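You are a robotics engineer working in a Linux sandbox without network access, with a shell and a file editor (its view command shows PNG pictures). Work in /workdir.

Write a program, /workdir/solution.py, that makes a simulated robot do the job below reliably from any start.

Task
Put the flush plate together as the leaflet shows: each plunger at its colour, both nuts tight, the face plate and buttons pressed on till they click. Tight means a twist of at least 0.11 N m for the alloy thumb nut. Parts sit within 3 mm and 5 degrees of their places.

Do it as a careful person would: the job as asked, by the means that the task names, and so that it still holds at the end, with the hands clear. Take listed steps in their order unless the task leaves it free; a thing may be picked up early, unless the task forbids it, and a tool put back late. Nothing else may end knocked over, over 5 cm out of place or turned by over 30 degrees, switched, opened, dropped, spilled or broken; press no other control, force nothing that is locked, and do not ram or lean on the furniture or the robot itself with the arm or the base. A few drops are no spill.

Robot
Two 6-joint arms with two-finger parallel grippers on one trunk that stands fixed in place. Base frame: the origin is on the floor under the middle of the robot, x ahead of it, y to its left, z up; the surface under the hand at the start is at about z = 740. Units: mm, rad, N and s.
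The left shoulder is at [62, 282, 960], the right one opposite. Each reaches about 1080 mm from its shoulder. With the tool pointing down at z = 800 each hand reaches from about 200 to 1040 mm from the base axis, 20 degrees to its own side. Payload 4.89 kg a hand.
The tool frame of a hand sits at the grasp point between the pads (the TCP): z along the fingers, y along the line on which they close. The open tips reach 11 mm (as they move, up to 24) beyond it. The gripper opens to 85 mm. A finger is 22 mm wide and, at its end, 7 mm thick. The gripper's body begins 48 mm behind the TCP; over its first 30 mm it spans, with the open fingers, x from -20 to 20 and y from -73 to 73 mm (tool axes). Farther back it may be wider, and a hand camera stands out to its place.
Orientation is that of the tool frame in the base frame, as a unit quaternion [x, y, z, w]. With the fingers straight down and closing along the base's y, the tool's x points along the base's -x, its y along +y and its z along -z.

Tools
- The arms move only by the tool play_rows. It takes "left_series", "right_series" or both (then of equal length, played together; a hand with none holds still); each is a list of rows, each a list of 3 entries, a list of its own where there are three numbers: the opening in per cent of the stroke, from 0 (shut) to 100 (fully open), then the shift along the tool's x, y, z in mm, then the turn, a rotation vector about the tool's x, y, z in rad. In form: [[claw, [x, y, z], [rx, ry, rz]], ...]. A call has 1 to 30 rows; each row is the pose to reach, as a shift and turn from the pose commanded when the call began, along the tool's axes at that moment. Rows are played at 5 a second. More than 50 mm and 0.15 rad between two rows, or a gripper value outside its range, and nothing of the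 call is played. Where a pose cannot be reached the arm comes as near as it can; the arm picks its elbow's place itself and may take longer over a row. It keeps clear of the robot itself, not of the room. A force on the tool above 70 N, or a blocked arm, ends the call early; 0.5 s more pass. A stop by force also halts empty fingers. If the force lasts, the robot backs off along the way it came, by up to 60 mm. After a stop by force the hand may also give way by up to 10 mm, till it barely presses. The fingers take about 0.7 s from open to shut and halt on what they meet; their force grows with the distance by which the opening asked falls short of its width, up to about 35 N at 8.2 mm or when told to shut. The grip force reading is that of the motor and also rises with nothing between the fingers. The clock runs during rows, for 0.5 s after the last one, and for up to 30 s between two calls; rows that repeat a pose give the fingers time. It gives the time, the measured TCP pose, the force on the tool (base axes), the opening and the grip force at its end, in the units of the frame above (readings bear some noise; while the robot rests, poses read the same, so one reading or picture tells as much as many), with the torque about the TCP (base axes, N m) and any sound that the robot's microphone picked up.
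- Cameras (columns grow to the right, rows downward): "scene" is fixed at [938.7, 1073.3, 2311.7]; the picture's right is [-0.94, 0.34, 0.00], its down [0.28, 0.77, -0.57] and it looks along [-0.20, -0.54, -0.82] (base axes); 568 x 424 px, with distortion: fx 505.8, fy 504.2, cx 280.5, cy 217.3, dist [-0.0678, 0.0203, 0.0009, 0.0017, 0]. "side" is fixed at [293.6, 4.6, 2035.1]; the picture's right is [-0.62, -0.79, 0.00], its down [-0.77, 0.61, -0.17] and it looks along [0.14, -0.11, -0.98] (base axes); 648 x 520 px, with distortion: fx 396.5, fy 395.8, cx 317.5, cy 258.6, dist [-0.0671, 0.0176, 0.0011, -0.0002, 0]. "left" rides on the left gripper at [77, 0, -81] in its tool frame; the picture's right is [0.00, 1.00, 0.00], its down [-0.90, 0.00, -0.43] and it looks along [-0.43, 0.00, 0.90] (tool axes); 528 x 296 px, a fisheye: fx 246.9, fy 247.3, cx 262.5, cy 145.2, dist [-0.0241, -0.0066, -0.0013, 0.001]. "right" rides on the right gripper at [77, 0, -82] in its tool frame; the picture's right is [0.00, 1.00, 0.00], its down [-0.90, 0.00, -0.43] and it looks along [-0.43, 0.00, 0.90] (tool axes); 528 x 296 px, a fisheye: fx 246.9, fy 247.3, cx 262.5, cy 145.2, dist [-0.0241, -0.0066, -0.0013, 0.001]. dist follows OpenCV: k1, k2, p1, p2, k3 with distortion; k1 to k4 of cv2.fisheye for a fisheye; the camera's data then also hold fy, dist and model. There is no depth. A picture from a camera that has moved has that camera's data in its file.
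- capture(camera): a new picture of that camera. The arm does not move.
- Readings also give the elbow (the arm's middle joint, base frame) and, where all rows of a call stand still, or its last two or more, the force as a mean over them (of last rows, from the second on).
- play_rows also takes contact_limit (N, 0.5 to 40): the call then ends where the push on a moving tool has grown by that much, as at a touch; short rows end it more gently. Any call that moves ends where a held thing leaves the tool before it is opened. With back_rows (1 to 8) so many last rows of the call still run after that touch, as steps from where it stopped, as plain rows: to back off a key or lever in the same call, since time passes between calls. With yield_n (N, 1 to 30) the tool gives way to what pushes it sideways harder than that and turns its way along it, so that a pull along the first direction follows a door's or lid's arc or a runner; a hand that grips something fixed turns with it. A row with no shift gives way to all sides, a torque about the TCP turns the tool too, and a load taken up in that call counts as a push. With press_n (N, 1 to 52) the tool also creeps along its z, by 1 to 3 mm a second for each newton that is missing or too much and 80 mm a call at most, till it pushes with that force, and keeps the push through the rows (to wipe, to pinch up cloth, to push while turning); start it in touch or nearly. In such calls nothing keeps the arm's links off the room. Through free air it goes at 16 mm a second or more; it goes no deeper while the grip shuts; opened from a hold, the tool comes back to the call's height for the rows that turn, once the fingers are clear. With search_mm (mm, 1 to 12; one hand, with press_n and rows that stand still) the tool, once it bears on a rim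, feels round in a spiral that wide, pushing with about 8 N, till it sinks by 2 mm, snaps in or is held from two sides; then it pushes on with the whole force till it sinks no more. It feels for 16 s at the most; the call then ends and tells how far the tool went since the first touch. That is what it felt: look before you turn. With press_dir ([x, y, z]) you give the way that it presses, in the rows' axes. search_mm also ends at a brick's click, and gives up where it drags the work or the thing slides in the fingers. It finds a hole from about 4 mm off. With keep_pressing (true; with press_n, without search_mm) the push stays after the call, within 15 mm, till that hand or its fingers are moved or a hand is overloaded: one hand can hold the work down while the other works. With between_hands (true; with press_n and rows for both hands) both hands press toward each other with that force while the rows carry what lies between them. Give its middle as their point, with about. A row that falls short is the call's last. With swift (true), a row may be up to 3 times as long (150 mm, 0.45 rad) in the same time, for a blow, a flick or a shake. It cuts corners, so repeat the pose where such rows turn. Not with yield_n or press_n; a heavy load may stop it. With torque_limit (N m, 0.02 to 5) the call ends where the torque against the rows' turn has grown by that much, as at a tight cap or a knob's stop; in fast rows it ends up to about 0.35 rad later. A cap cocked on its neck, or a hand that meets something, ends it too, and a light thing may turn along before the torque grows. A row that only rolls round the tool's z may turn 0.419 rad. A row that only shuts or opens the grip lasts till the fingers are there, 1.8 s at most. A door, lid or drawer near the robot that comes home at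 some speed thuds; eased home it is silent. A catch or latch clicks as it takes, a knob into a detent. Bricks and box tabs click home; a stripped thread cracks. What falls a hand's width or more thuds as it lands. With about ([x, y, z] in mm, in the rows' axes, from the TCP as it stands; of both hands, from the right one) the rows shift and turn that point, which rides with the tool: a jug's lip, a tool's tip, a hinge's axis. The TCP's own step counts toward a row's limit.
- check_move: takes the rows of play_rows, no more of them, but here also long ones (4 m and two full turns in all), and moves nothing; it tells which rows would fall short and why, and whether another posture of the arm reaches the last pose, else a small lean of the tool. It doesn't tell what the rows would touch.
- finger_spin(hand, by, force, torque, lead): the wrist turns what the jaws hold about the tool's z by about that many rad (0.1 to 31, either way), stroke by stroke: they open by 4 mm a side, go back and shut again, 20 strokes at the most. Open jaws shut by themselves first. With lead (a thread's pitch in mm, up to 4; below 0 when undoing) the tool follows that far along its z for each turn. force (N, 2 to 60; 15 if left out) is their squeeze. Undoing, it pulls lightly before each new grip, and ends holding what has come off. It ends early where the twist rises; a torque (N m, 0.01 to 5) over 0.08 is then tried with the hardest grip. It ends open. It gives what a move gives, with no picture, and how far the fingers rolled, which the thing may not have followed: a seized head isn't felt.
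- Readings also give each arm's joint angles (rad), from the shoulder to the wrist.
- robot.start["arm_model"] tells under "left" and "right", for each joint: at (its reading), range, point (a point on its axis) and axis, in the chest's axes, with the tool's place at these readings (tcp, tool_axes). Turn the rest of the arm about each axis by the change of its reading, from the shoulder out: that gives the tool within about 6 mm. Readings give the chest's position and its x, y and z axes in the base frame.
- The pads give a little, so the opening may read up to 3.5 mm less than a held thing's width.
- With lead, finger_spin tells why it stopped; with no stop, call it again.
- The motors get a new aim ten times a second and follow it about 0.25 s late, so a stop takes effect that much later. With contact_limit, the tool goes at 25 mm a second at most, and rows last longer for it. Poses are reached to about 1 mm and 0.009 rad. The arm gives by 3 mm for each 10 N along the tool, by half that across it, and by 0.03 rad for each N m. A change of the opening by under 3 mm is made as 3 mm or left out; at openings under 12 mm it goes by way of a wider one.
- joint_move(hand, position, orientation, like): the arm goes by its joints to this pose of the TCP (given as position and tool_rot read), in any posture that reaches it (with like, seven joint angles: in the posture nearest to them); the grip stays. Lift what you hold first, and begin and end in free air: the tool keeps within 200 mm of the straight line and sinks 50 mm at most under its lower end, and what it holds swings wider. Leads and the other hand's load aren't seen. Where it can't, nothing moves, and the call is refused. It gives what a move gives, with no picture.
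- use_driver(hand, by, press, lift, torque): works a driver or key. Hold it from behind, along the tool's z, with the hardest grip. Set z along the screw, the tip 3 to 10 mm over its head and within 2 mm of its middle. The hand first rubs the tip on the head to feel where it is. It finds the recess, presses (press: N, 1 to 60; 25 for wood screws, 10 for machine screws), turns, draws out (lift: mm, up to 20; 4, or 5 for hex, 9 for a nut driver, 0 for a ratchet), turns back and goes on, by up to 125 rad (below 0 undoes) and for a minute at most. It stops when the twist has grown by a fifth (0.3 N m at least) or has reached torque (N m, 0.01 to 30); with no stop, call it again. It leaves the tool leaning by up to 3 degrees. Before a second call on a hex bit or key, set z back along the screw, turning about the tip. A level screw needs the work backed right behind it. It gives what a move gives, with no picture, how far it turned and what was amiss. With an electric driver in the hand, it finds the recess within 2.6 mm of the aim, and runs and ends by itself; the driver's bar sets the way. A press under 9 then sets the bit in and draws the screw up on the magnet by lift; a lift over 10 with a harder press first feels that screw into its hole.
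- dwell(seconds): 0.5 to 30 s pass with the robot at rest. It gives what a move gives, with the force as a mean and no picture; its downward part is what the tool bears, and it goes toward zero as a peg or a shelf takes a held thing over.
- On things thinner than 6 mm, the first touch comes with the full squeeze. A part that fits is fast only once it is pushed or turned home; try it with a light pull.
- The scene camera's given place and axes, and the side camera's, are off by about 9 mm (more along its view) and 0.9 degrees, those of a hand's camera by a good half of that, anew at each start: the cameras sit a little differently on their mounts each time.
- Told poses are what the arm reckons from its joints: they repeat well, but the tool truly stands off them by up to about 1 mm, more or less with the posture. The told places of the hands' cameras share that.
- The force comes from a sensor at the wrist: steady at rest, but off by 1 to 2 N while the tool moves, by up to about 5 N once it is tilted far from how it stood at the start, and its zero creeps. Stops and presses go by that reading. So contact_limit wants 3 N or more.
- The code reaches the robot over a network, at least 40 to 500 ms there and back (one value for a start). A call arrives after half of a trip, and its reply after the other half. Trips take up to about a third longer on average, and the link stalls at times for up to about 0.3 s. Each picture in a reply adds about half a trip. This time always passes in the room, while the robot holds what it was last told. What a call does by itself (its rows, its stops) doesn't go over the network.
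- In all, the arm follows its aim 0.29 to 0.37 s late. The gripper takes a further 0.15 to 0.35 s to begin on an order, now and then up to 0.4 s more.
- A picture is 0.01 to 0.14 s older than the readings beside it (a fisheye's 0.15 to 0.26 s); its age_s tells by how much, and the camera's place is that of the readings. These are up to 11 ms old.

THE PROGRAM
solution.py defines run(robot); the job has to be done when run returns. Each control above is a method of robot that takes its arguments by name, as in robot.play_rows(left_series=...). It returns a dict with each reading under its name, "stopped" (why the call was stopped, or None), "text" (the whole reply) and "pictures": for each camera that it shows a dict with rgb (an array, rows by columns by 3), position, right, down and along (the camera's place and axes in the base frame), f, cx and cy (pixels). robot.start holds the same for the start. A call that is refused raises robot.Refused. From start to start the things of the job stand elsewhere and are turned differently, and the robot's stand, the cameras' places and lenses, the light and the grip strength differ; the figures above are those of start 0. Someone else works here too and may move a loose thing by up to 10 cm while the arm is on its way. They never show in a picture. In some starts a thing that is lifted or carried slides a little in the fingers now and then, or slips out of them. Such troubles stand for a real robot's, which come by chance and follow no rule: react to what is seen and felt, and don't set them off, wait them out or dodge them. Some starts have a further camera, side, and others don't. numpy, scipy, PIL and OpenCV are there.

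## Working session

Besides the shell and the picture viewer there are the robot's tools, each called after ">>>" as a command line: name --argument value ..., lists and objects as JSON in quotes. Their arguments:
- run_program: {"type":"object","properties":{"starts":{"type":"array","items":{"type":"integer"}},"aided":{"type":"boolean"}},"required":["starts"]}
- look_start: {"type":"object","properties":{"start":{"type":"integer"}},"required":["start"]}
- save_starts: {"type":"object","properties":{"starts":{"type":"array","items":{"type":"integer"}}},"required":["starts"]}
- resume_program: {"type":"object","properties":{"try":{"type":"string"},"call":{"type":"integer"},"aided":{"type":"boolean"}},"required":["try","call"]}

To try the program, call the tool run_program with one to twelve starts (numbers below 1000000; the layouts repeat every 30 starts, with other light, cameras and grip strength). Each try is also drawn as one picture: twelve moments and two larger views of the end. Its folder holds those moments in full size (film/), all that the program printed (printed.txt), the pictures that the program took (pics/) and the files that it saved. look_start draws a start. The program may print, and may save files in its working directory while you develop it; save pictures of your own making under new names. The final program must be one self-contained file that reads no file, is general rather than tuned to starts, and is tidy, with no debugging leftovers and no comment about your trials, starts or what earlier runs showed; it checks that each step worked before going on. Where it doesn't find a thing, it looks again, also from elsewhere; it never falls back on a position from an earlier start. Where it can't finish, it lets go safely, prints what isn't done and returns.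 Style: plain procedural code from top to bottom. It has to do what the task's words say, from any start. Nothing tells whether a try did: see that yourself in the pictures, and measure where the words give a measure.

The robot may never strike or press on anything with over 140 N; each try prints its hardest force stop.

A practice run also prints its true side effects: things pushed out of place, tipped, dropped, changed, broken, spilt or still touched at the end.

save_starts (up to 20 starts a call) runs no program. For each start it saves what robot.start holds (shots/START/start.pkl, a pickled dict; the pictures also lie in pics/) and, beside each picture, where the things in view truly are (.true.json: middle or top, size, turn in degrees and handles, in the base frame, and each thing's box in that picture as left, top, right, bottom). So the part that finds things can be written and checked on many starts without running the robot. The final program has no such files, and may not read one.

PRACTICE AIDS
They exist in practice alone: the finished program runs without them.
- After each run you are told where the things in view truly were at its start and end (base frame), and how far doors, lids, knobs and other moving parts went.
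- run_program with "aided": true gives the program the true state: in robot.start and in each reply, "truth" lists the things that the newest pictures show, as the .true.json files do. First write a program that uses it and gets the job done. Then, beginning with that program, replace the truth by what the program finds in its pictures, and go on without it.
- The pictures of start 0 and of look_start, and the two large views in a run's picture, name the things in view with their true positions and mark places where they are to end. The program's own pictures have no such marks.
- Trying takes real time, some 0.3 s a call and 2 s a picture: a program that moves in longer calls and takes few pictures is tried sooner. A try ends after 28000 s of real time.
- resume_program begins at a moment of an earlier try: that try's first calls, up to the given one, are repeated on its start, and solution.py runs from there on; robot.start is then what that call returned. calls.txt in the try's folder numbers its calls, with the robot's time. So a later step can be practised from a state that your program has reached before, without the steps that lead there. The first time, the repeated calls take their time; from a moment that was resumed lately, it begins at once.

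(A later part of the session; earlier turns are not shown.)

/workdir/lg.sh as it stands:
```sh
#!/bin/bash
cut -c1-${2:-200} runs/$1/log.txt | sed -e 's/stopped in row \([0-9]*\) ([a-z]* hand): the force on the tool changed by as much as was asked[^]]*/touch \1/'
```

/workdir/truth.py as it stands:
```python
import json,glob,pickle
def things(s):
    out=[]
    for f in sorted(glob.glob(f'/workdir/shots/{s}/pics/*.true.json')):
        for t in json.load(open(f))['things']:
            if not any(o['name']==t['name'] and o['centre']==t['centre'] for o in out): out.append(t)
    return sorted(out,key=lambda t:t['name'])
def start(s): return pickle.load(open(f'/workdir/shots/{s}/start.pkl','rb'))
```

>>> run_program --starts '[28,120,121,129,130,131,134,136,139,142,143,149]' --aided true

```text
start 28: the program ran to its end; ended at 772 s after 269 calls; force stops 0; side effects: none; picture: runs/014_start28/film.png
truly, at the start (base frame, mm): mounting frame middle [756.0, -59.0, 767.0], turned 163.0 degrees; retaining bar middle [867.0, 271.0, 753.0], turned -65.0 degrees; return spring middle [502.0, 371.0, 753.0], turned -102.0 degrees; blue plunger middle [725.0, 382.0, 772.0], turned -155.0 degrees; return spring middle [625.0, 290.0, 762.0], turned 43.0 degrees; green plunger middle [725.0, 233.0, 772.0], turned 4.0 degrees; face plate middle [793.0, -347.0, 755.0], turned -84.0 degrees; alloy thumb nut middle [658.0, 360.0, 754.0], turned -17.0 degrees; large flush button middle [556.0, -193.0, 750.0], turned 135.0 degrees; alloy thumb nut middle [616.0, 186.0, 754.0], turned -45.0 degrees; small flush button middle [640.0, -471.0, 759.0], turned 5.0 degrees; flush plate fittings board middle [744.0, -352.0, 744.0], turned -84.0 degrees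; flush plate parts board middle [765.0, 300.0, 755.0], turned -91.0 degrees
truly, at the end (base frame, mm): mounting frame middle [727.0, -51.0, 767.0], turned 163.0 degrees; retaining bar middle [728.0, -50.0, 779.0], turned -17.0 degrees; return spring middle [685.0, -36.0, 757.0], turned -134.0 degrees; blue plunger middle [771.0, -64.0, 773.0], turned 172.0 degrees; return spring middle [770.0, -63.0, 757.0], turned 26.0 degrees; green plunger middle [685.0, -37.0, 773.0], turned -11.0 degrees; face plate middle [727.0, -51.0, 793.0], turned 162.0 degrees; alloy thumb nut middle [815.0, -78.0, 788.0], turned -47.0 degrees; large flush button middle [771.0, -64.0, 798.0], turned 57.0 degrees; alloy thumb nut middle [640.0, -23.0, 788.0], turned -57.0 degrees; small flush button middle [685.0, -37.0, 798.0], turned 2.0 degrees; flush plate fittings board middle [744.0, -352.0, 744.0], turned -84.0 degrees; flush plate parts board middle [765.0, 300.0, 755.0], turned -91.0 degrees
clock 771.7 calls 269 pictures 80 mounted 10 []

start 120: the program ran to its end; ended at 1000 s after 340 calls; force stops 0; side effects: none; picture: runs/014_start120/film.png
truly, at the start (base frame, mm): mounting frame middle [755.0, 99.0, 767.0], turned -149.0 degrees; retaining bar middle [813.0, 470.0, 753.0], turned 63.0 degrees; return spring middle [595.0, 511.0, 753.0], turned 88.0 degrees; blue plunger middle [706.0, 551.0, 763.0], turned -157.0 degrees; return spring middle [520.0, 264.0, 753.0], turned 65.0 degrees; green plunger middle [731.0, 318.0, 772.0], turned 61.0 degrees; face plate middle [837.0, -284.0, 754.0], turned 91.0 degrees; alloy thumb nut middle [654.0, 422.0, 754.0], turned -156.0 degrees; large flush button middle [615.0, -168.0, 759.0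], turned 156.0 degrees; alloy thumb nut middle [660.0, 272.0, 754.0], turned 63.0 degrees; small flush button middle [654.0, -359.0, 757.0], turned 76.0 degrees; flush plate fittings board middle [760.0, -220.0, 744.0], turned -92.0 degrees
truly, at the end (base frame, mm): mounting frame middle [751.0, 91.0, 767.0], turned -149.0 degrees; retaining bar middle [750.0, 92.0, 779.0], turned 31.0 degrees; return spring middle [712.0, 69.0, 757.0], turned 106.0 degrees; blue plunger middle [790.0, 114.0, 773.0], turned -156.0 degrees; return spring middle [790.0, 114.0, 757.0], turned 96.0 degrees; green plunger middle [712.0, 69.0, 773.0], turned 92.0 degrees; face plate middle [751.0, 91.0, 793.0], turned -149.0 degrees; alloy thumb nut middle [830.0, 138.0, 788.0], turned -167.0 degrees; large flush button middle [790.0, 114.0, 798.0], turned 141.0 degrees; alloy thumb nut middle [671.0, 45.0, 788.0], turned 78.0 degrees; small flush button middle [712.0, 69.0, 798.0], turned -124.0 degrees; flush plate parts board middle [768.0, 403.0, 755.0], turned -90.0 degrees
clock 999.6 calls 340 pictures 107 mounted 10 ['set_down spring', 'survey', 'survey', 'set_down small button']

start 121: the program ran to its end; ended at 1138 s after 387 calls; force stops 0; side effects: none; picture: runs/014_start121/film.png
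truly, at the start (base frame, mm): mounting frame middle [846.0, -50.0, 767.0], turned 79.0 degrees; retaining bar middle [893.0, 377.0, 753.0], turned -178.0 degrees; return spring middle [640.0, 340.0, 753.0], turned 91.0 degrees; blue plunger middle [808.0, 280.0, 772.0], turned -18.0 degrees; return spring middle [640.0, 173.0, 753.0], turned -100.0 degrees; green plunger middle [798.0, 178.0, 772.0], turned -90.0 degrees; face plate middle [864.0, -374.0, 755.0], turned -91.0 degrees; alloy thumb nut middle [690.0, 400.0, 745.0], turned 100.0 degrees; large flush button middle [673.0, -253.0, 759.0], turned -13.0 degrees; alloy thumb nut middle [738.0, 176.0, 754.0], turned -54.0 degrees; small flush button middle [720.0, -390.0, 759.0], turned 92.0 degrees; flush plate fittings board middle [814.0, -374.0, 744.0], turned -91.0 degrees; flush plate parts board middle [818.0, 253.0, 755.0], turned -90.0 degrees
truly, at the end (base frame, mm): mounting frame middle [810.0, -17.0, 767.0], turned 78.0 degrees; retaining bar middle [810.0, -18.0, 779.0], turned 79.0 degrees; return spring middle [819.0, 27.0, 757.0], turned -121.0 degrees; return spring middle [801.0, -60.0, 757.0], turned 144.0 degrees; green plunger middle [819.0, 27.0, 773.0], turned -177.0 degrees; face plate middle [810.0, -17.0, 793.0], turned 78.0 degrees; alloy thumb nut middle [829.0, 73.0, 788.0], turned -56.0 degrees; large flush button middle [802.0, -61.0, 798.0], turned 65.0 degrees; alloy thumb nut middle [792.0, -107.0, 788.0], turned -156.0 degrees; small flush button middle [819.0, 27.0, 798.0], turned -175.0 degrees
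clock 1137.8 calls 387 pictures 120 mounted 10 ['set_down spring', 'set_down spring', 'pick', 'survey', 'set_down blue plunger', 'set_down blue plunger', 'set_down nut', 'survey']

start 129: the program ran to its end; ended at 844 s after 289 calls; force stops 0; side effects: none; picture: runs/014_start129/film.png
truly, at the start (base frame, mm): mounting frame middle [675.0, 0.0, 767.0], turned -77.0 degrees; retaining bar middle [831.0, 287.0, 753.0], turned 81.0 degrees; return spring middle [502.0, 390.0, 753.0], turned -93.0 degrees; blue plunger middle [673.0, 506.0, 754.0], turned -155.0 degrees; return spring middle [553.0, 252.0, 753.0], turned -85.0 degrees; green plunger middle [664.0, 250.0, 772.0], turned -77.0 degrees; face plate middle [756.0, -345.0, 755.0], turned -83.0 degrees; alloy thumb nut middle [586.0, 352.0, 754.0], turned 47.0 degrees; large flush button middle [593.0, -276.0, 759.0], turned 141.0 degrees; alloy thumb nut middle [514.0, 199.0, 745.0], turned -75.0 degrees; small flush button middle [557.0, -446.0, 756.0], turned -99.0 degrees; flush plate fittings board middle [707.0, -351.0, 744.0], turned -83.0 degrees; flush plate parts board middle [718.0, 303.0, 755.0], turned -90.0 degrees; flush plate leaflet middle [993.0, -44.0, 873.0], turned -89.0 degrees
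truly, at the end (base frame, mm): mounting frame middle [676.0, 0.0, 767.0], turned -78.0 degrees; retaining bar middle [676.0, -1.0, 779.0], turned -78.0 degrees; return spring middle [685.0, -45.0, 757.0], turned 174.0 degrees; blue plunger middle [667.0, 44.0, 773.0], turned -9.0 degrees; return spring middle [667.0, 43.0, 757.0], turned -163.0 degrees; green plunger middle [686.0, -44.0, 773.0], turned -156.0 degrees; face plate middle [676.0, 0.0, 793.0], turned -78.0 degrees; alloy thumb nut middle [695.0, -90.0, 788.0], turned -48.0 degrees; large flush button middle [667.0, 44.0, 798.0], turned -177.0 degrees; alloy thumb nut middle [656.0, 90.0, 788.0], turned -160.0 degrees; small flush button middle [686.0, -44.0, 798.0], turned 132.0 degrees; flush plate fittings board middle [707.0, -351.0, 744.0], turned -83.0 degrees; flush plate parts board middle [718.0, 303.0, 755.0], turned -90.0 degrees
clock 843.7 calls 289 pictures 85 mounted 10 ['set_down blue plunger', 'set_down blue plunger', 'set_down small button']

start 130: the program ran to its end; ended at 1246 s after 565 calls; force stops 0; side effects: none; picture: runs/014_start130/film.png
truly, at the start (base frame, mm): mounting frame middle [756.0, 43.0, 767.0], turned 113.0 degrees; retaining bar middle [903.0, 430.0, 753.0], turned 155.0 degrees; return spring middle [678.0, 381.0, 762.0], turned 82.0 degrees; blue plunger middle [760.0, 481.0, 772.0], turned 115.0 degrees; return spring middle [633.0, 426.0, 753.0], turned 83.0 degrees; green plunger middle [744.0, 298.0, 772.0], turned 170.0 degrees; face plate middle [869.0, -300.0, 755.0], turned -91.0 degrees; alloy thumb nut middle [699.0, 483.0, 754.0], turned -37.0 degrees; large flush button middle [721.0, -209.0, 759.0], turned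 -95.0 degrees; alloy thumb nut middle [664.0, 243.0, 754.0], turned -35.0 degrees; small flush button middle [701.0, -370.0, 759.0], turned 5.0 degrees; flush plate fittings board middle [819.0, -299.0, 744.0], turned -91.0 degrees
truly, at the end (base frame, mm): mounting frame middle [756.0, 43.0, 767.0], turned 112.0 degrees; retaining bar middle [756.0, 43.0, 779.0], turned 112.0 degrees; return spring middle [773.0, 2.0, 757.0], turned -1.0 degrees; blue plunger middle [773.0, 2.0, 773.0], turned 32.0 degrees; return spring middle [739.0, 85.0, 757.0], turned 96.0 degrees; green plunger middle [739.0, 85.0, 773.0], turned 102.0 degrees; face plate middle [551.0, -244.0, 746.0], turned -94.0 degrees; alloy thumb nut middle [791.0, -42.0, 788.0], turned -113.0 degrees; large flush button middle [721.0, -209.0, 759.0], turned -95.0 degrees; alloy thumb nut middle [721.0, 128.0, 788.0], turned -118.0 degrees; small flush button middle [701.0, -370.0, 759.0], turned 5.0 degrees
Not done: plate, large button, small button
clock 1245.7 calls 565 pictures 189 mounted 7 ['set_down spring', 'set_down plate', 'set_down plate', 'set_down plate', 'set_down plate', 'pick', 'survey', 'pick', 'survey', 'no plan', 'survey', 'set_down plate', 'set_down plate', 'set_down plate', 'set_down plate', 'set_down plate', 'travel', 'survey', 'set_down plate', 'set_down plate', 'set_down plate', 'set_down plate']

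start 131: the program ran to its end; ended at 1494 s after 628 calls; force stops 0; side effects: none; picture: runs/014_start131/film.png
truly, at the start (base frame, mm): mounting frame middle [867.0, 95.0, 767.0], turned -80.0 degrees; retaining bar middle [930.0, 417.0, 753.0], turned -126.0 degrees; return spring middle [723.0, 506.0, 762.0], turned -28.0 degrees; blue plunger middle [794.0, 505.0, 772.0], turned 30.0 degrees; return spring middle [631.0, 439.0, 753.0], turned -120.0 degrees; green plunger middle [811.0, 348.0, 772.0], turned -63.0 degrees; face plate middle [929.0, -283.0, 753.0], turned -107.0 degrees; alloy thumb nut middle [671.0, 547.0, 745.0], turned 172.0 degrees; large flush button middle [729.0, -138.0, 759.0], turned 15.0 degrees; alloy thumb nut middle [715.0, 272.0, 754.0], turned 28.0 degrees; small flush button middle [668.0, -345.0, 759.0], turned 173.0 degrees; flush plate fittings board middle [811.0, -216.0, 744.0], turned -91.0 degrees; flush plate parts board middle [825.0, 397.0, 755.0], turned -90.0 degrees
truly, at the end (base frame, mm): mounting frame middle [804.0, 57.0, 767.0], turned -81.0 degrees; retaining bar middle [804.0, 57.0, 779.0], turned 99.0 degrees; return spring middle [797.0, 101.0, 757.0], turned -124.0 degrees; blue plunger middle [797.0, 102.0, 773.0], turned -66.0 degrees; return spring middle [811.0, 13.0, 757.0], turned -179.0 degrees; green plunger middle [811.0, 12.0, 773.0], turned -143.0 degrees; face plate middle [804.0, 58.0, 794.0], turned -81.0 degrees; alloy thumb nut middle [819.0, -34.0, 788.0], turned -28.0 degrees; large flush button middle [729.0, -138.0, 759.0], turned 15.0 degrees; alloy thumb nut middle [789.0, 148.0, 788.0], turned -69.0 degrees; small flush button middle [668.0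, -345.0, 759.0], turned 173.0 degrees
Not done: plate, large button, small button
clock 1494.2 calls 628 pictures 243 mounted 7 ['travel', 'insert', 'survey', 'travel', 'insert', 'survey', 'set_down spring', 'insert', 'survey', 'fix_frame', 'fix_frame', 'survey', 'fix_frame', 'fix_frame', 'survey', 'fix_frame', 'fix_frame', 'survey', 'fix_frame', 'fix_frame', 'survey', 'fix_frame', 'fix_frame', 'survey', 'fix_frame', 'fix_frame', 'survey', 'fix_frame', 'fix_frame', 'survey', 'fix_frame', 'fix_frame', 'survey', 'fix_frame', 'fix_frame', 'survey', 'fix_frame', 'fix_frame', 'survey', 'fix_frame', 'fix_frame', 'survey', 'fix_frame', 'fix_frame', 'survey', 'fix_frame', 'fix_frame', 'survey', 'fix_frame', 'fix_frame', 'survey', 'fix_frame', 'fix_frame']

start 134: the program ran to its end; ended at 838 s after 273 calls; force stops 0; side effects: none; picture: runs/014_start134/film.png
truly, at the start (base frame, mm): mounting frame middle [613.0, 25.0, 767.0], turned 95.0 degrees; retaining bar middle [643.0, 489.0, 753.0], turned -8.0 degrees; return spring middle [461.0, 229.0, 753.0], turned -74.0 degrees; blue plunger middle [651.0, 406.0, 772.0], turned 140.0 degrees; return spring middle [498.0, 381.0, 753.0], turned -95.0 degrees; green plunger middle [627.0, 344.0, 772.0], turned 104.0 degrees; face plate middle [721.0, -303.0, 755.0], turned 93.0 degrees; alloy thumb nut middle [422.0, 381.0, 745.0], turned -103.0 degrees; large flush button middle [526.0, -231.0, 759.0], turned 83.0 degrees; alloy thumb nut middle [554.0, 237.0, 754.0], turned -75.0 degrees; small flush button middle [538.0, -368.0, 759.0], turned -30.0 degrees; flush plate fittings board middle [668.0, -273.0, 744.0], turned -90.0 degrees; flush plate parts board middle [676.0, 370.0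, 755.0], turned -90.0 degrees
truly, at the end (base frame, mm): mounting frame middle [613.0, 25.0, 767.0], turned 95.0 degrees; retaining bar middle [613.0, 26.0, 779.0], turned -85.0 degrees; return spring middle [618.0, -19.0, 757.0], turned -144.0 degrees; blue plunger middle [618.0, -20.0, 773.0], turned 41.0 degrees; return spring middle [610.0, 70.0, 757.0], turned 82.0 degrees; green plunger middle [609.0, 70.0, 773.0], turned 19.0 degrees; face plate middle [613.0, 25.0, 793.0], turned 95.0 degrees; alloy thumb nut middle [605.0, 117.0, 788.0], turned 144.0 degrees; large flush button middle [618.0, -20.0, 798.0], turned -114.0 degrees; alloy thumb nut middle [622.0, -66.0, 788.0], turned -176.0 degrees; small flush button middle [609.0, 70.0, 798.0], turned 80.0 degrees; flush plate parts board middle [676.0, 370.0, 755.0], turned -90.0 degrees; flush plate fittings board middle [668.0, -273.0, 744.0], turned -90.0 degrees
clock 837.9 calls 273 pictures 81 mounted 10 ['set_down spring', 'set_down large button']

start 136: the program ran to its end; ended at 913 s after 310 calls; force stops 0; side effects: none; picture: runs/014_start136/film.png
truly, at the start (base frame, mm): mounting frame middle [790.0, -34.0, 767.0], turned 169.0 degrees; retaining bar middle [905.0, 352.0, 753.0], turned 2.0 degrees; return spring middle [605.0, 244.0, 757.0], turned -109.0 degrees; blue plunger middle [766.0, 452.0, 763.0], turned 40.0 degrees; return spring middle [615.0, 154.0, 753.0], turned -173.0 degrees; green plunger middle [758.0, 287.0, 772.0], turned 157.0 degrees; face plate middle [877.0, -351.0, 755.0], turned 162.0 degrees; alloy thumb nut middle [605.0, 390.0, 750.0], turned 98.0 degrees; large flush button middle [668.0, -268.0, 759.0], turned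 -90.0 degrees; alloy thumb nut middle [663.0, 208.0, 754.0], turned -90.0 degrees; small flush button middle [656.0, -467.0, 756.0], turned 34.0 degrees; flush plate parts board middle [768.0, 303.0, 755.0], turned -90.0 degrees; flush plate fittings board middle [768.0, -323.0, 744.0], turned -90.0 degrees
truly, at the end (base frame, mm): mounting frame middle [750.0, -19.0, 767.0], turned 169.0 degrees; retaining bar middle [750.0, -19.0, 779.0], turned -11.0 degrees; blue plunger middle [795.0, -28.0, 773.0], turned 14.0 degrees; green plunger middle [707.0, -11.0, 773.0], turned 145.0 degrees; face plate middle [750.0, -19.0, 793.0], turned 169.0 degrees; alloy thumb nut middle [660.0, -2.0, 788.0], turned -81.0 degrees; large flush button middle [795.0, -28.0, 798.0], turned -101.0 degrees; alloy thumb nut middle [841.0, -37.0, 788.0], turned -113.0 degrees; small flush button middle [707.0, -11.0, 798.0], turned -116.0 degrees; flush plate fittings board middle [768.0, -323.0, 744.0], turned -90.0 degrees; flush plate parts board middle [768.0, 303.0, 755.0], turned -90.0 degrees
clock 913.3 calls 310 pictures 90 mounted 10 ['set_down spring', 'set_down nut', 'set_down small button']

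start 139: the program ran to its end; ended at 812 s after 288 calls; force stops 0; side effects: none; picture: runs/014_start139/film.png
truly, at the start (base frame, mm): mounting frame middle [696.0, 0.0, 767.0], turned -95.0 degrees; retaining bar middle [814.0, 315.0, 753.0], turned 0.0 degrees; return spring middle [501.0, 376.0, 757.0], turned 171.0 degrees; blue plunger middle [727.0, 493.0, 763.0], turned 92.0 degrees; return spring middle [398.0, 302.0, 753.0], turned 65.0 degrees; green plunger middle [604.0, 321.0, 772.0], turned 55.0 degrees; face plate middle [701.0, -300.0, 755.0], turned 178.0 degrees; alloy thumb nut middle [526.0, 486.0, 750.0], turned -179.0 degrees; large flush button middle [525.0, -160.0, 759.0], turned 63.0 degrees; alloy thumb nut middle [552.0, 264.0, 754.0], turned -20.0 degrees; small flush button middle [503.0, -376.0, 758.0], turned 108.0 degrees; flush plate fittings board middle [652.0, -281.0, 744.0], turned -87.0 degrees; flush plate parts board middle [662.0, 336.0, 755.0], turned -92.0 degrees
truly, at the end (base frame, mm): mounting frame middle [696.0, 2.0, 767.0], turned -96.0 degrees; retaining bar middle [696.0, 1.0, 779.0], turned -95.0 degrees; return spring middle [700.0, 46.0, 757.0], turned 12.0 degrees; blue plunger middle [701.0, 46.0, 773.0], turned -18.0 degrees; return spring middle [691.0, -43.0, 757.0], turned -30.0 degrees; green plunger middle [692.0, -43.0, 773.0], turned -41.0 degrees; face plate middle [696.0, 2.0, 793.0], turned -96.0 degrees; alloy thumb nut middle [687.0, -90.0, 788.0], turned 173.0 degrees; large flush button middle [701.0, 46.0, 798.0], turned 133.0 degrees; alloy thumb nut middle [705.0, 93.0, 788.0], turned -129.0 degrees; small flush button middle [692.0, -43.0,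 798.0], turned 52.0 degrees; flush plate parts board middle [662.0, 336.0, 755.0], turned -92.0 degrees; flush plate fittings board middle [652.0, -281.0, 744.0], turned -87.0 degrees
clock 811.8 calls 288 pictures 84 mounted 10 ['set_down spring', 'set_down nut', 'set_down small button']

start 142: the program ran to its end; ended at 912 s after 333 calls; force stops 0; side effects: none; picture: runs/014_start142/film.png
truly, at the start (base frame, mm): mounting frame middle [618.0, -21.0, 767.0], turned 148.0 degrees; retaining bar middle [720.0, 373.0, 753.0], turned 79.0 degrees; return spring middle [560.0, 139.0, 753.0], turned -13.0 degrees; blue plunger middle [624.0, 405.0, 772.0], turned 8.0 degrees; return spring middle [411.0, 278.0, 753.0], turned -144.0 degrees; green plunger middle [606.0, 230.0, 772.0], turned 124.0 degrees; face plate middle [718.0, -357.0, 755.0], turned -91.0 degrees; alloy thumb nut middle [557.0, 449.0, 750.0], turned 2.0 degrees; large flush button middle [527.0, -261.0, 759.0], turned 146.0 degrees; alloy thumb nut middle [463.0, 159.0, 745.0], turned -8.0 degrees; small flush button middle [564.0, -377.0, 759.0], turned 114.0 degrees; flush plate fittings board middle [668.0, -356.0, 744.0], turned -91.0 degrees; flush plate parts board middle [668.0, 303.0, 755.0], turned -90.0 degrees
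truly, at the end (base frame, mm): mounting frame middle [617.0, -21.0, 767.0], turned 147.0 degrees; retaining bar middle [618.0, -20.0, 779.0], turned -33.0 degrees; return spring middle [580.0, 4.0, 757.0], turned 38.0 degrees; blue plunger middle [655.0, -45.0, 773.0], turned -40.0 degrees; return spring middle [655.0, -44.0, 757.0], turned -177.0 degrees; green plunger middle [580.0, 4.0, 773.0], turned 92.0 degrees; face plate middle [617.0, -21.0, 793.0], turned 147.0 degrees; alloy thumb nut middle [539.0, 29.0, 788.0], turned 104.0 degrees; large flush button middle [655.0, -45.0, 798.0], turned 68.0 degrees; alloy thumb nut middle [694.0, -70.0, 788.0], turned -39.0 degrees; small flush button middle [580.0, 4.0, 798.0], turned 96.0 degrees; flush plate fittings board middle [668.0, -356.0, 744.0], turned -91.0 degrees; flush plate parts board middle [668.0, 303.0, 755.0], turned -90.0 degrees
clock 912.2 calls 333 pictures 105 mounted 10 ['pick', 'pick', 'pick', 'pick', 'set_down spring', 'survey', 'set_down nut']

start 143: the program ran to its end; ended at 859 s after 275 calls; force stops 0; side effects: none; picture: runs/014_start143/film.png
truly, at the start (base frame, mm): mounting frame middle [746.0, 30.0, 767.0], turned 83.0 degrees; retaining bar middle [856.0, 305.0, 753.0], turned 170.0 degrees; return spring middle [634.0, 225.0, 762.0], turned -22.0 degrees; blue plunger middle [719.0, 426.0, 772.0], turned -52.0 degrees; return spring middle [629.0, 427.0, 762.0], turned -105.0 degrees; green plunger middle [639.0, 263.0, 763.0], turned 44.0 degrees; face plate middle [858.0, -294.0, 755.0], turned -169.0 degrees; alloy thumb nut middle [619.0, 486.0, 754.0], turned -36.0 degrees; large flush button middle [600.0, -192.0, 759.0], turned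 172.0 degrees; alloy thumb nut middle [508.0, 228.0, 745.0], turned -54.0 degrees; small flush button middle [634.0, -358.0, 759.0], turned 98.0 degrees; flush plate fittings board middle [716.0, -251.0, 744.0], turned -89.0 degrees; flush plate parts board middle [718.0, 353.0, 755.0], turned -90.0 degrees
truly, at the end (base frame, mm): mounting frame middle [747.0, 30.0, 767.0], turned 83.0 degrees; retaining bar middle [747.0, 30.0, 779.0], turned 83.0 degrees; return spring middle [752.0, 75.0, 757.0], turned -178.0 degrees; blue plunger middle [742.0, -14.0, 773.0], turned -163.0 degrees; return spring middle [742.0, -14.0, 757.0], turned 144.0 degrees; green plunger middle [752.0, 75.0, 773.0], turned -70.0 degrees; face plate middle [747.0, 30.0, 793.0], turned 83.0 degrees; alloy thumb nut middle [758.0, 122.0, 788.0], turned -146.0 degrees; large flush button middle [742.0, -14.0, 798.0], turned -126.0 degrees; alloy thumb nut middle [736.0, -61.0, 788.0], turned -164.0 degrees; small flush button middle [752.0, 75.0, 798.0], turned -179.0 degrees; flush plate parts board middle [718.0, 353.0, 755.0], turned -90.0 degrees; flush plate fittings board middle [716.0, -251.0, 744.0], turned -89.0 degrees
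clock 858.6 calls 275 pictures 80 mounted 10 ['set_down green plunger', 'set_down green plunger']

start 149: the program ran to its end; ended at 677 s after 259 calls; force stops 0; side effects: none; picture: runs/014_start149/film.png
truly, at the start (base frame, mm): mounting frame middle [813.0, 137.0, 767.0], turned -166.0 degrees; retaining bar middle [982.0, 439.0, 752.0], turned 158.0 degrees; return spring middle [614.0, 306.0, 753.0], turned 37.0 degrees; blue plunger middle [833.0, 600.0, 763.0], turned -165.0 degrees; return spring middle [610.0, 373.0, 753.0], turned 164.0 degrees; green plunger middle [797.0, 419.0, 772.0], turned -114.0 degrees; face plate middle [863.0, -236.0, 755.0], turned -6.0 degrees; alloy thumb nut middle [664.0, 504.0, 750.0], turned -89.0 degrees; large flush button middle [689.0, -43.0, 756.0], turned -104.0 degrees; alloy thumb nut middle [719.0, 355.0, 754.0], turned -91.0 degrees; small flush button middle [659.0, -230.0, 759.0], turned 92.0 degrees; flush plate fittings board middle [792.0, -206.0, 744.0], turned -97.0 degrees; flush plate parts board middle [825.0, 448.0, 755.0], turned -91.0 degrees
truly, at the end (base frame, mm): mounting frame middle [748.0, 97.0, 767.0], turned -167.0 degrees; retaining bar middle [748.0, 97.0, 779.0], turned -167.0 degrees; return spring middle [792.0, 107.0, 757.0], turned 50.0 degrees; blue plunger middle [792.0, 107.0, 773.0], turned 177.0 degrees; return spring middle [705.0, 87.0, 757.0], turned 162.0 degrees; green plunger middle [704.0, 87.0, 773.0], turned -115.0 degrees; face plate middle [863.0, -236.0, 755.0], turned -6.0 degrees; alloy thumb nut middle [658.0, 77.0, 788.0], turned 156.0 degrees; large flush button middle [689.0, -43.0, 756.0], turned -104.0 degrees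; alloy thumb nut middle [838.0, 117.0, 788.0], turned -91.0 degrees; small flush button middle [659.0, -230.0, 759.0], turned 92.0 degrees; flush plate parts board middle [825.0, 448.0, 755.0], turned -91.0 degrees
Not done: nut, plate, large button, small button
clock 677.0 calls 259 pictures 92 mounted 6 ['survey', 'survey', 'set_down nut', 'tighten']
```

```bash
cd /workdir; ./lg.sh 014_start130 | awk '/mount \(.plate/{f=1} f' | grep -v "~ play" | head -24; echo; ./lg.sh 014_start131 | awk '/mount \(.plate/{f=1} f' | grep -v "~ play" | head -14;  echo; ./lg.sh 014_start149 260 | tail -32
```

```text
  645.6 c188 > mount ('plate', array([ 0.,  0., 53.]))
  656.9 c194   < fix_frame True support 0.81 shift [0.87, -0.18, 0.0] turn [0.0, 0.0, -0.65] [756.   43.8 740. ] tilt 0.0 yaw 112.4 [est-true [-0.   0.8  0. ] tilt 0 yaw 112] 
  664.1 c200   < inspect plate [ 869.3 -299.2  755.1] tilt 0.0 yaw -90.8 {'plate': 0.78} [est-true [0.3 0.8 0.1] tilt 0 yaw -91] 
  664.1 c200   < best_plan 1 price 0.16 lean -0 end -0 width 37.6 direct False 
  664.1 c200   > pick ('right', 'plate', 200)
  669.0 c203     < lower gap 0.1 off [0.11, -0.43] turn [-0.11, 0.12, 0.12] F [0.2, -1.2, -0.6] w 60.5 
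  672.5 c205   < pick True w 37.5 support 0.80 shift [-0.19, -0.28, 0.16] turn [-0.0, 0.0, 0.01] 
  672.5 c205   > set_down None
  679.6 c207     < lower gap 3.0 off [0.54, 0.17] turn [-0.0, -0.11, -0.57] F [0.4, -0.8, 0.5] w 37.5 
  682.5 c209   < set_down  
  690.0 c214   < fix_frame True support 0.80 shift [0.12, 0.1, 0.0] turn [0.0, 0.0, -0.04] [755.9  43.9 740. ] tilt 0.0 yaw 112.4 [est-true [-0.1  0.9  0. ] tilt 0 yaw 112] 
  697.5 c220   < inspect plate [ 550.1 -302.4  746.3] tilt 0.0 yaw -90.4 {'plate': 0.75} [est-true [0.1 0.6 0.3] tilt 0 yaw -90] 
  697.5 c220   < best_plan 1 price 0.17 lean -0 end -0 width 37.6 direct False 
  697.5 c220   > pick ('right', 'plate', 220)
  702.6 c223     < lower gap -0.3 off [0.13, -0.49] turn [0.11, -0.23, -0.04] F [0.1, -1.4, -0.5] w 60.5 
  705.4 c225   < pick True w 37.5 support 0.77 shift [-0.29, 0.14, 0.06] turn [-0.0, -0.0, 0.08] 
  705.4 c225   > set_down None
  710.5 c227     < lower gap 0.1 off [0.29, -0.03] turn [0.23, -0.12, 0.42] F [0.1, -0.8, -1.5] w 37.2 
  713.2 c229   < set_down  
  720.6 c234   < fix_frame True support 0.81 shift [-0.08, 0.06, 0.0] turn [0.0, 0.0, 0.01] [755.8  43.8 740. ] tilt 0.0 yaw 112.4 [est-true [-0.2  0.8  0. ] tilt 0 yaw 112] 
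  727.9 c240   < inspect plate [ 550.7 -302.9  746.2] tilt 0.0 yaw -90.9 {'plate': 0.75} [est-true [-0.3  0.1  0.2] tilt 0 yaw -91] 
  727.9 c240   < best_plan 1 price 0.16 lean -0 end -0 width 37.6 direct False 
  727.9 c240   > pick ('right', 'plate', 240)
  733.1 c243     < lower gap -0.2 off [0.16, -0.02] turn [-0.12, -0.34, -0.07] F [0.4, -1.1, 0.0] w 60.5 

  795.9 c260 > mount ('plate', array([ 0.,  0., 53.]))
  808.1 c266   < fix_frame True support 0.80 shift [0.15, 0.45, 0.0] turn [0.0, 0.0, -0.38] [804.   56.5 740. ] tilt 0.0 yaw -80.9 [est-true [ 0.  -0.5  0. ] tilt 0 yaw -81] 
  815.2 c272   < inspect plate [ 928.1 -283.5  752.5] tilt 3.2 yaw -106.4 {'plate': 0.75} [est-true [-0.9 -0.5 -0.5] tilt 3 yaw -107] 
  815.2 c272   < best_plan 1 price 4.09 lean -0 end -3 width 37.6 direct True 
  815.2 c272   > pick ('right', 'plate', 272)
  820.3 c275     < lower gap 0.5 off [-0.15, 0.25] turn [0.03, -0.11, -0.01] F [0.5, 0.1, 0.5] w 60.0 
  823.6 c277   < pick True w 37.6 support 0.86 shift [0.16, 0.1, 0.09] turn [-0.0, 0.0, 0.01] 
  823.6 c277   > insert 
  827.4 c279     < sits_well True support 0.84 shift [0.19, 0.5, -1.84] turn [0.9, -0.61, -0.14] [est-true [ 0.4 -4.1  6.6] tilt 1 yaw -81] v0279_insert.pkl 
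  828.1 c280     < lower gap 12.6 off [-1.1, -0.4] turn [0.53, -1.02, -0.05] F [0.4, 0.2, 0.1] w 0.0 
  829.3 c282   < insert False 
  829.3 c282   > survey None
  855.6 c300     < fix_frame False support 0.21 shift [-3.1, 1.9, 0.0] turn [0.0, 0.0, -0.43] [804.   56.5 740. ] tilt 0.0 yaw -80.9 [est-true [ 0.  -0.5  0. ] tilt 0 yaw -81] 
  855.6 c300          board [825.  398.7 740. ] tilt 0.0 yaw 90.2 {} [est-true [ 14.  614.7  -4. ] tilt 0 yaw -91]

  582.4 c226          small button [ 659.  -229.9  758.9] tilt 0.0 yaw 0.0 {'large button': 0.31, 'small button': 0.72} [est-true [ 0.   0.1 -0.1] tilt 0 yaw 92]
  582.4 c226          holder [804.5 374.7 759.7] tilt 0.0 yaw -0.0 {'spring': 0.53, 'nut': 0.44, 'holder': 0.66} 
  582.4 c226          holder [805.4 524.7 759.9] tilt 0.0 yaw -0.0 {'spring': 0.53, 'nut': 0.55, 'holder': 0.65} 
  582.4 c226          nut [671.4 504.1 750. ] tilt 107.1 yaw 179.5 {'spring': 0.38, 'nut': 0.54, 'holder': 0.33} [est-true [ 7.4  0.1 -0. ] tilt 90 yaw -89]
  582.4 c226          spring [716.   -2.9 757.3] tilt 34.1 yaw -6.8 {'spring': 0.42, 'nut': 0.44, 'holder': 0.39} [est-true [  9.  -85.9   0.3] tilt 0 yaw 164]
  582.4 c226          large button [689.2 -46.8 747.6] tilt 9.1 yaw -0.3 {'large button': 0.41, 'small button': 0.3} [est-true [ 0.2 -3.8 -8.4] tilt 13 yaw -104]
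  582.4 c226          spring [ 875.8 -496.8  750. ] tilt 92.1 yaw -1.7 {'spring': 0.2, 'nut': 0.2, 'holder': 0.2} [est-true [ 168.8 -579.8   -7. ] tilt 0 yaw 164]
  582.4 c226     < take_stock leaflet [1000.  -72.  348.] cpu 11
  603.9 c233   < inspect nut [663.8 504.8 749.4] tilt 88.8 yaw 0.5 {'spring': 0.2, 'nut': 0.52, 'holder': 0.2} [est-true [-0.2  0.8 -0.6] tilt 90 yaw -89] 
  603.9 c233   < best_plan 1 price 3.35 lean 56 end -5 width 19.6 direct None 
  603.9 c233   > pick ('left', 'nut', 233)
  614.3 c236     < lower gap -0.7 off [0.27, 0.03] turn [0.16, -0.29, 0.11] F [1.1, 0.0, -0.4] w 35.6 
  617.1 c238   < pick True w 20.0 support 0.43 shift [0.0, -0.09, 0.06] turn [-0.0, 0.0, 0.0] 
  617.1 c238   > set_down None
  621.2 c240     ~ play_rows ['touch 12] {'contact_limit': 3.0}
  624.3 c240     < lower gap 0.2 off [0.22, 0.34] turn [-0.5, -0.15, -0.29] F [0.0, -0.2, 1.4] w 20.0 
  627.1 c242   < set_down  
  634.2 c248   < inspect nut [635.3 477.3 745.2] tilt 0.0 yaw -0.0 {'spring': 0.17, 'nut': 0.68, 'holder': 0.17} [est-true [-1.7 -2.7 -4.8] tilt 150 yaw -20] 
  634.2 c248   < best_plan 1 price 0.02 lean -0 end -0 width 19.6 direct True 
  634.2 c248   > pick ('left', 'nut', 248)
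  641.8 c251     < lower gap -0.4 off [0.33, -0.57] turn [-0.21, -0.14, -0.17] F [-0.2, 0.3, 0.9] w 35.3 
  644.6 c253   < pick True w 18.7 support 0.58 shift [-0.4, -0.06, 0.02] turn [-0.0, 0.0, 0.0] 
  644.6 c253   > insert 
  648.1 c255     < sits_well True support 0.58 shift [0.14, -0.02, -0.02] turn [-0.0, -1.63, -0.0] [est-true [ 0.3  0.2 -0.7] tilt 180 yaw -22] v0255_insert.pkl 
  648.1 c255     < fix_frame True support 0.67 shift [0.7, -0.02, 0.0] turn [0.0, 0.0, 0.23] [749.7  95.  740. ] tilt 0.0 yaw -165.8 [est-true [0.7 1.  0. ] tilt 0 yaw -166] 
  648.1 c256     ~ play_rows ['touch 9] {'contact_limit': 4.0}
  650.9 c256     < lower gap 1.8 off [0.78, -0.29] turn [0.26, -0.06, 0.28] F [-0.3, 0.8, 0.2] w 18.7 
  650.9 c256   < insert True 
  650.9 c256   > tighten 
  650.9 c257     ~ finger_spin ['fingers rolled: 3.142', 'strokes: 2', 'stopped: the grip shut on nothing'] {'hand': 'left', 'by': 31, 'force': 20, 'torque': 0.16, 'lead': 0.8}
  673.6 c258   < tighten False 
  673.6 c258 < mount False cpu 38
```

```bash
cd /workdir; cat > ev.sh <<'E'
#!/bin/bash
# context before each failure event
./lg.sh $1 ${3:-190} | grep -v "~ play_rows \['touch" | grep -v "^.\{13\} \{7,\}[a-z]" | grep -B${2:-4} -A1 -E "pick False|insert False|> survey|sits_well False|tighten False|press_home False" | grep -v "> insert\|> set_down\|< set_down"
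E
chmod +x ev.sh; for s in 120 121 131; do echo == $s; ./ev.sh 014_start$s | head -42; done
```

```text
== 120
  769.5 c227   < press_home True 
  769.5 c227 < mount True 
  769.5 c227 > mount ('large button', array([-45.,   0.,  58.]))
  778.5 c233   < inspect small button [ 654.4 -359.   757.1] tilt 19.1 yaw -0.9 {'large button': 0.17, 'small button': 0.42} [est-true [0.4 0.  0.1] tilt 20 yaw 76] 
  778.5 c233   > survey None
  809.4 c251     < fix_frame True support 0.65 shift [-0.29, -0.03, 0.0] turn [0.0, 0.0, 0.33] [750.7  91.8 740. ] tilt 0.0 yaw -149.4 [est-true [0.7 0.8 0. ] tilt 0 yaw -149] 
  809.4 c251     < take_stock leaflet [ 956. -120.  316.] cpu 9
  828.7 c257   < inspect small button [ 654.5 -358.8  757.5] tilt 22.6 yaw 1.2 {'large button': 0.19, 'small button': 0.44} [est-true [0.5 0.2 0.5] tilt 20 yaw 76] 
  828.7 c257   > survey None
  861.8 c275     < fix_frame True support 0.66 shift [0.1, 0.01, 0.0] turn [0.0, 0.0, -0.07] [750.6  91.7 740. ] tilt 0.0 yaw -149.5 [est-true [0.6 0.7 0. ] tilt 0 yaw -149] 
== 121
  271.8 c120 > mount ('blue plunger', array([-45.,   0.,  33.]))
  280.5 c126   < inspect blue plunger [807.7 279.4 771. ] tilt 0.0 yaw -0.0 {'blue plunger': 0.57} [est-true [-0.3 -0.6 -1. ] tilt 0 yaw -18] 
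  280.5 c126   < best_plan 1 price 0.00 lean 0 end 0 width 14.0 direct True 
  280.5 c126   > pick ('left', 'blue plunger', 126)
  285.9 c128   < pick False w 40.0 support 0.04 shift [0.34, 0.04, 0.03] turn [0.0, 0.0, -0.0] 
  295.4 c134   < inspect blue plunger [808.5 289.9 771.2] tilt 0.0 yaw 0.0 {'blue plunger': 0.05} [est-true [-66.5  73.9   8.2] tilt 111 yaw 78] 
  295.4 c134   > survey None
  326.0 c151     < fix_frame True support 0.66 shift [-0.32, -0.1, 0.0] turn [0.0, 0.0, -0.37] [811.  -17.9 740. ] tilt 0.0 yaw 78.8 [est-true [ 0.  -0.9  0. ] tilt 0 yaw 79] 
--
 1002.7 c322   < press_home True 
 1002.7 c322 < mount True 
 1002.7 c322 > mount ('large button', array([-45.,   0.,  58.]))
 1012.1 c328   < inspect small button [ 719.5 -390.7  758.7] tilt 0.0 yaw 0.0 {'large button': 0.18, 'small button': 0.62} [est-true [-0.5 -0.7 -0.3] tilt 0 yaw 92] 
 1012.1 c328   > survey None
 1043.8 c346     < fix_frame True support 0.68 shift [0.56, 0.21, 0.0] turn [0.0, 0.0, 0.1] [810.  -16.7 740. ] tilt 0.0 yaw 78.5 [est-true [-0.   0.3  0. ] tilt 0 yaw 78] 
== 131
  122.4 c67    < pick True w 25.8 support 0.56 shift [0.03, 0.05, 0.01] turn [-0.0, 0.0, 0.0] 
  122.4 c68      ~ play_rows ['heard: thud', 'stopped in row 8 (left hand): the held thing left the tool; the commanded pose is now the measured one'] {}
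  124.6 c68      < travel FAILED False left goal [796.6  99.  806.1] tilt 179.8 yaw 99.8 at [694.  308.4 864.6] tilt 179.8 yaw 140.3 
  124.6 c68    < insert False 
  124.6 c68    > survey None
  146.8 c85      < fix_frame True support 0.59 shift [-1.01, 0.16, 0.0] turn [0.0, 0.0, -0.1] [804.1  56.6 740. ] tilt 0.0 yaw -80.3 [est-true [0.1 0.6 0. ] tilt 0 yaw -80] 
--
  212.6 c113   < pick True w 27.0 support 0.55 shift [-0.09, 0.03, -0.03] turn [-0.0, -0.0, -0.0] 
  212.6 c114     ~ play_rows ['heard: thud', 'stopped in row 6 (left hand): the held thing left the tool; the commanded pose is now the measured one'] {}
  214.8 c114     < travel FAILED False left goal [812.   11.2 806.2] tilt 179.9 yaw 99.9 at [692.3 294.9 864.7] tilt 179.8 yaw 153.1 
  214.8 c114   < insert False 
  214.8 c114   > survey None
  238.5 c131     < fix_frame True support 0.58 shift [-0.71, -0.71, 0.0] turn [0.0, 0.0, -0.29] [803.3  56.6 740. ] tilt 0.0 yaw -80.4 [est-true [-0.7  0.6  0. ] tilt 0 yaw -80] 
--
  827.4 c279     < sits_well True support 0.84 shift [0.19, 0.5, -1.84] turn [0.9, -0.61, -0.14] [est-true [ 0.4 -4.1  6.6] tilt 1 yaw -81] v0279_insert.pkl 
  827.4 c280     ~ play_rows ['stopped in row 1 (right hand): the held thing left the tool; the commanded pose is now the measured one'] {'contact_limit': 4.0}
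  828.1 c280     < lower gap 12.6 off [-1.1, -0.4] turn [0.53, -1.02, -0.05] F [0.4, 0.2, 0.1] w 0.0 
  829.3 c282   < insert False 
  829.3 c282   > survey None
  855.6 c300     < fix_frame False support 0.21 shift [-3.1, 1.9, 0.0] turn [0.0, 0.0, -0.43] [804.   56.5 740. ] tilt 0.0 yaw -80.9 [est-true [ 0.  -0.5  0. ] tilt 0 yaw -81] 
  855.6 c300     < take_stock leaflet [1000. -120.  316.] cpu 9
  872.2 c305   < fix_frame False support 0.01 shift [3.35, 4.89, 0.0] turn [0.0, 0.0, -2.57] [804.   56.5 740. ] tilt 0.0 yaw -80.9 [est-true [ 0.  -0.5  0. ] tilt 0 yaw -81] 
  872.2 c305   > survey None
  900.0 c323     < fix_frame False support 0.23 shift [-2.91, 1.76, 0.0] turn [0.0, 0.0, -0.47] [804.   56.5 740. ] tilt 0.0 yaw -80.9 [est-true [ 0.  -0.5  0. ] tilt 0 yaw -81] 
  900.0 c323     < take_stock leaflet [1000. -120.  316.] cpu 9
  916.4 c328   < fix_frame False support 0.01 shift [4.34, 4.95, 0.0] turn [0.0, 0.0, -2.5] [804.   56.5 740. ] tilt 0.0 yaw -80.9 [est-true [ 0.  -0.5  0. ] tilt 0 yaw -81] 
  916.4 c328   > survey None
  942.6 c346     < fix_frame False support 0.20 shift [-2.2, -0.57, 0.0] turn [0.0, 0.0, -0.1] [804.   56.5 740. ] tilt 0.0 yaw -80.9 [est-true [ 0.  -0.5  0. ] tilt 0 yaw -81] 
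  942.6 c346     < take_stock leaflet [1000. -120.  316.] cpu 8
  958.0 c351   < fix_frame False support 0.01 shift [3.79, 4.13, 0.0] turn [0.0, 0.0, -1.94] [804.   56.5 740. ] tilt 0.0 yaw -80.9 [est-true [ 0.  -0.5  0. ] tilt 0 yaw -81] 
  958.0 c351   > survey None
  986.2 c369     < fix_frame False support 0.21 shift [-3.24, 1.74, 0.0] turn [0.0, 0.0, -0.63] [804.   56.5 740. ] tilt 0.0 yaw -80.9 [est-true [ 0.  -0.5  0. ] tilt 0 yaw -81] 
  986.2 c369     < take_stock leaflet [1000. -120.  316.] cpu 10
 1003.7 c374   < fix_frame False support 0.01 shift [-0.49, 3.29, 0.0] turn [0.0, 0.0, -2.76] [804.   56.5 740. ] tilt 0.0 yaw -80.9 [est-true [ 0.  -0.5  0. ] tilt 0 yaw -81] 
 1003.7 c374   > survey None
 1030.8 c392     < fix_frame False support 0.21 shift [-2.71, 1.37, 0.0] turn [0.0, 0.0, -0.31] [804.   56.5 740. ] tilt 0.0 yaw -80.9 [est-true [ 0.  -0.5  0. ] tilt 0 yaw -81] 
 1030.8 c392     < take_stock leaflet [1000. -120.  316.] cpu 8
 1047.0 c397   < fix_frame False support 0.01 shift [4.01, 4.49, 0.0] turn [0.0, 0.0, -2.32] [804.   56.5 740. ] tilt 0.0 yaw -80.9 [est-true [ 0.  -0.5  0. ] tilt 0 yaw -81] 
 1047.0 c397   > survey None
 1074.5 c415     < fix_frame False support 0.20 shift [-2.48, 0.79, 0.0] turn [0.0, 0.0, -0.68] [804.   56.5 740. ] tilt 0.0 yaw -80.9 [est-true [ 0.  -0.5  0. ] tilt 0 yaw -81] 
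 1074.5 c415     < take_stock leaflet [1000. -120.  316.] cpu 13
 1095.1 c420   < fix_frame False support 0.01 shift [3.06, 5.25, 0.0] turn [0.0, 0.0, -2.6] [804.   56.5 740. ] tilt 0.0 yaw -80.9 [est-true [ 0.  -0.5  0. ] tilt 0 yaw -81] 
```

```bash
cd /workdir; for s in 142 149; do echo == $s; ./ev.sh 014_start$s 3 | head -36; done; python3 -c "
import truth as T
print(T.start(0)['arm_model']['left']['range'])"; grep -h "^.*~ " runs/014_*/log.txt | grep -v "force on the tool changed\|finger_spin" | sed -e 's/.*~ //' | cut -c1-170 | sort | uniq -c | sort -rn | head -20
```

```text
== 142
   89.3 c51    < best_plan 1 price 1.94 lean 45 end -44 width 26.4 direct None 
   89.3 c51    > pick ('left', 'spring', 51)
   97.4 c54      < lower gap 15.0 off [-0.15, 0.63] turn [-0.19, -0.0, -0.26] F [-0.9, 2.4, -1.1] w 45.6 
   98.8 c55    < pick False w 45.1 support 0.55 shift [-0.0, -0.41, 0.27] turn [-0.0, 0.0, 0.0] 
  106.2 c61    < inspect spring [410.5 277.4 752.9] tilt 0.0 yaw -0.0 {'spring': 0.6, 'nut': 0.54, 'holder': 0.43} [est-true [-0.5 -0.6 -0.1] tilt 0 yaw -144] 
--
  135.8 c77    < best_plan 1 price 1.98 lean 51 end -40 width 26.4 direct None 
  135.8 c77    > pick ('left', 'spring', 77)
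  147.5 c81      < lower gap 20.0 off [0.33, 0.16] turn [0.12, 0.07, 0.02] F [-1.8, 3.0, -1.7] w 45.1 
  148.9 c82    < pick False w 45.1 support 0.49 shift [0.06, -0.1, -0.14] turn [0.0, -0.0, -0.0] 
  156.5 c88    < inspect spring [559.4 139.9 753.2] tilt 81.1 yaw -10.6 {'spring': 0.51, 'nut': 0.57, 'holder': 0.36} [est-true [-0.6  0.9  0.2] tilt 90 yaw -13] 
  156.5 c88    < best_plan 1 price 1.73 lean -40 end 41 width 26.4 direct None 
  156.5 c88    > pick ('left', 'spring', 88)
  166.0 c91      < lower gap 6.2 off [0.71, 0.13] turn [0.23, 0.01, -0.14] F [-1.7, 2.5, -1.2] w 45.1 
  167.4 c92    < pick False w 45.1 support 0.60 shift [0.12, -0.01, -0.08] turn [-0.0, -0.0, -0.0] 
  174.8 c98    < inspect spring [559.5 139.8 753.9] tilt 88.0 yaw -12.4 {'spring': 0.5, 'nut': 0.54, 'holder': 0.38} [est-true [-0.5  0.8  0.9] tilt 90 yaw -13] 
  174.8 c98    < best_plan 1 price 1.96 lean 35 end -43 width 26.4 direct None 
  174.8 c98    > pick ('left', 'spring', 98)
  184.4 c101     < lower gap 3.1 off [0.6, -0.09] turn [0.22, 0.25, -0.11] F [-1.6, 1.8, -1.0] w 45.1 
  185.7 c102   < pick False w 45.1 support 0.44 shift [0.2, -0.46, 0.09] turn [-0.0, -0.0, -0.0] 
  192.9 c108   < inspect spring [559.5 139.6 753.5] tilt 92.2 yaw -13.1 {'spring': 0.51, 'nut': 0.56, 'holder': 0.42} [est-true [-0.5  0.6  0.5] tilt 90 yaw -13] 
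--
  304.4 c167   < insert True 
  307.2 c169 < mount True 
  307.2 c169 > mount ('bar', array([ 0.,  0., 39.]))
  307.2 c169   > survey None
  330.7 c186     < fix_frame True support 0.75 shift [-0.5, -0.21, 0.0] turn [0.0, 0.0, -0.28] [618. -21. 740.] tilt 0.0 yaw 148.1 [est-true [-0.  0.  0.] tilt 0 yaw 148] 
== 149
  468.1 c161 > mount ('nut', array([92. ,  0. , 48.5]))
  476.0 c167   < inspect spring [671.2 499.4 762.3] tilt 74.7 yaw -18.6 {'spring': 0.24, 'nut': 0.35, 'holder': 0.21} [est-true [-121.8  394.4    5.3] tilt 0 yaw 52] 
  486.0 c173   < inspect spring [954.7 318.9 756.9] tilt 79.4 yaw -15.9 {'spring': 0.13, 'nut': 0.19, 'holder': 0.11} [est-true [161.7 213.9  -0.1] tilt 0 yaw 52] 
  486.0 c173   > survey None
  513.3 c190     < fix_frame True support 0.68 shift [-0.91, -1.88, 0.0] turn [0.0, 0.0, -0.42] [750.2  94.9 740. ] tilt 0.0 yaw -166.1 [est-true [1.2 0.9 0. ] tilt 0 yaw -166] 
--
  533.0 c197   < inspect spring [666.1 498.1 765.7] tilt 85.6 yaw -0.4 {'spring': 0.24, 'nut': 0.37, 'holder': 0.19} [est-true [-126.9  393.1    8.7] tilt 0 yaw 52] 
  544.2 c203   < inspect spring [714.8  -4.  757.4] tilt 37.7 yaw -4.0 {'spring': 0.18, 'nut': 0.24, 'holder': 0.18} [est-true [  7.8 -87.    0.4] tilt 0 yaw 164] 
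  554.6 c209   < inspect spring [734.1 -49.1 755.5] tilt 65.2 yaw -2.9 {'spring': 0.24, 'nut': 0.28, 'holder': 0.14} [est-true [  27.1 -132.1   -1.5] tilt 0 yaw 164] 
  554.6 c209   > survey None
  582.4 c226     < fix_frame True support 0.67 shift [-0.31, -0.17, 0.0] turn [0.0, 0.0, 0.07] [750.4  95.1 740. ] tilt 0.0 yaw -166.0 [est-true [1.4 1.1 0. ] tilt 0 yaw -166] 
--
  650.9 c256   < insert True 
  650.9 c256   > tighten 
  650.9 c257     ~ finger_spin ['fingers rolled: 3.142', 'strokes: 2', 'stopped: the grip shut on nothing'] {'hand': 'left', 'by': 31, 'force': 20, 'torque': 0.16, 'lead': 0.8}
  673.6 c258   < tighten False 
  673.6 c258 < mount False cpu 38
[[-2.96706, 2.96706], [-1.65806, 1.95477], [0.0, 0.0], [0.03491, 2.86234], [-1.15192, 4.76475], [-2.96706, 2.96706], [-3.05433, 3.05433]]
      1 play_rows ['stopped in row 6 (right hand): the held thing left the tool; the commanded pose is now the measured one'] {}
      1 play_rows ['stopped in row 3 (right hand): the held thing left the tool; the commanded pose is now the measured one'] {}
      1 play_rows ['stopped in row 1 (right hand): the held thing left the tool; the commanded pose is now the measured one'] {'contact_limit': 4.0}
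      1 play_rows ['heard: thud', 'stopped in row 8 (left hand): the held thing left the tool; the commanded pose is now the measured one'] {}
      1 play_rows ['heard: thud', 'stopped in row 6 (left hand): the held thing left the tool; the commanded pose is now the measured one'] {}
```

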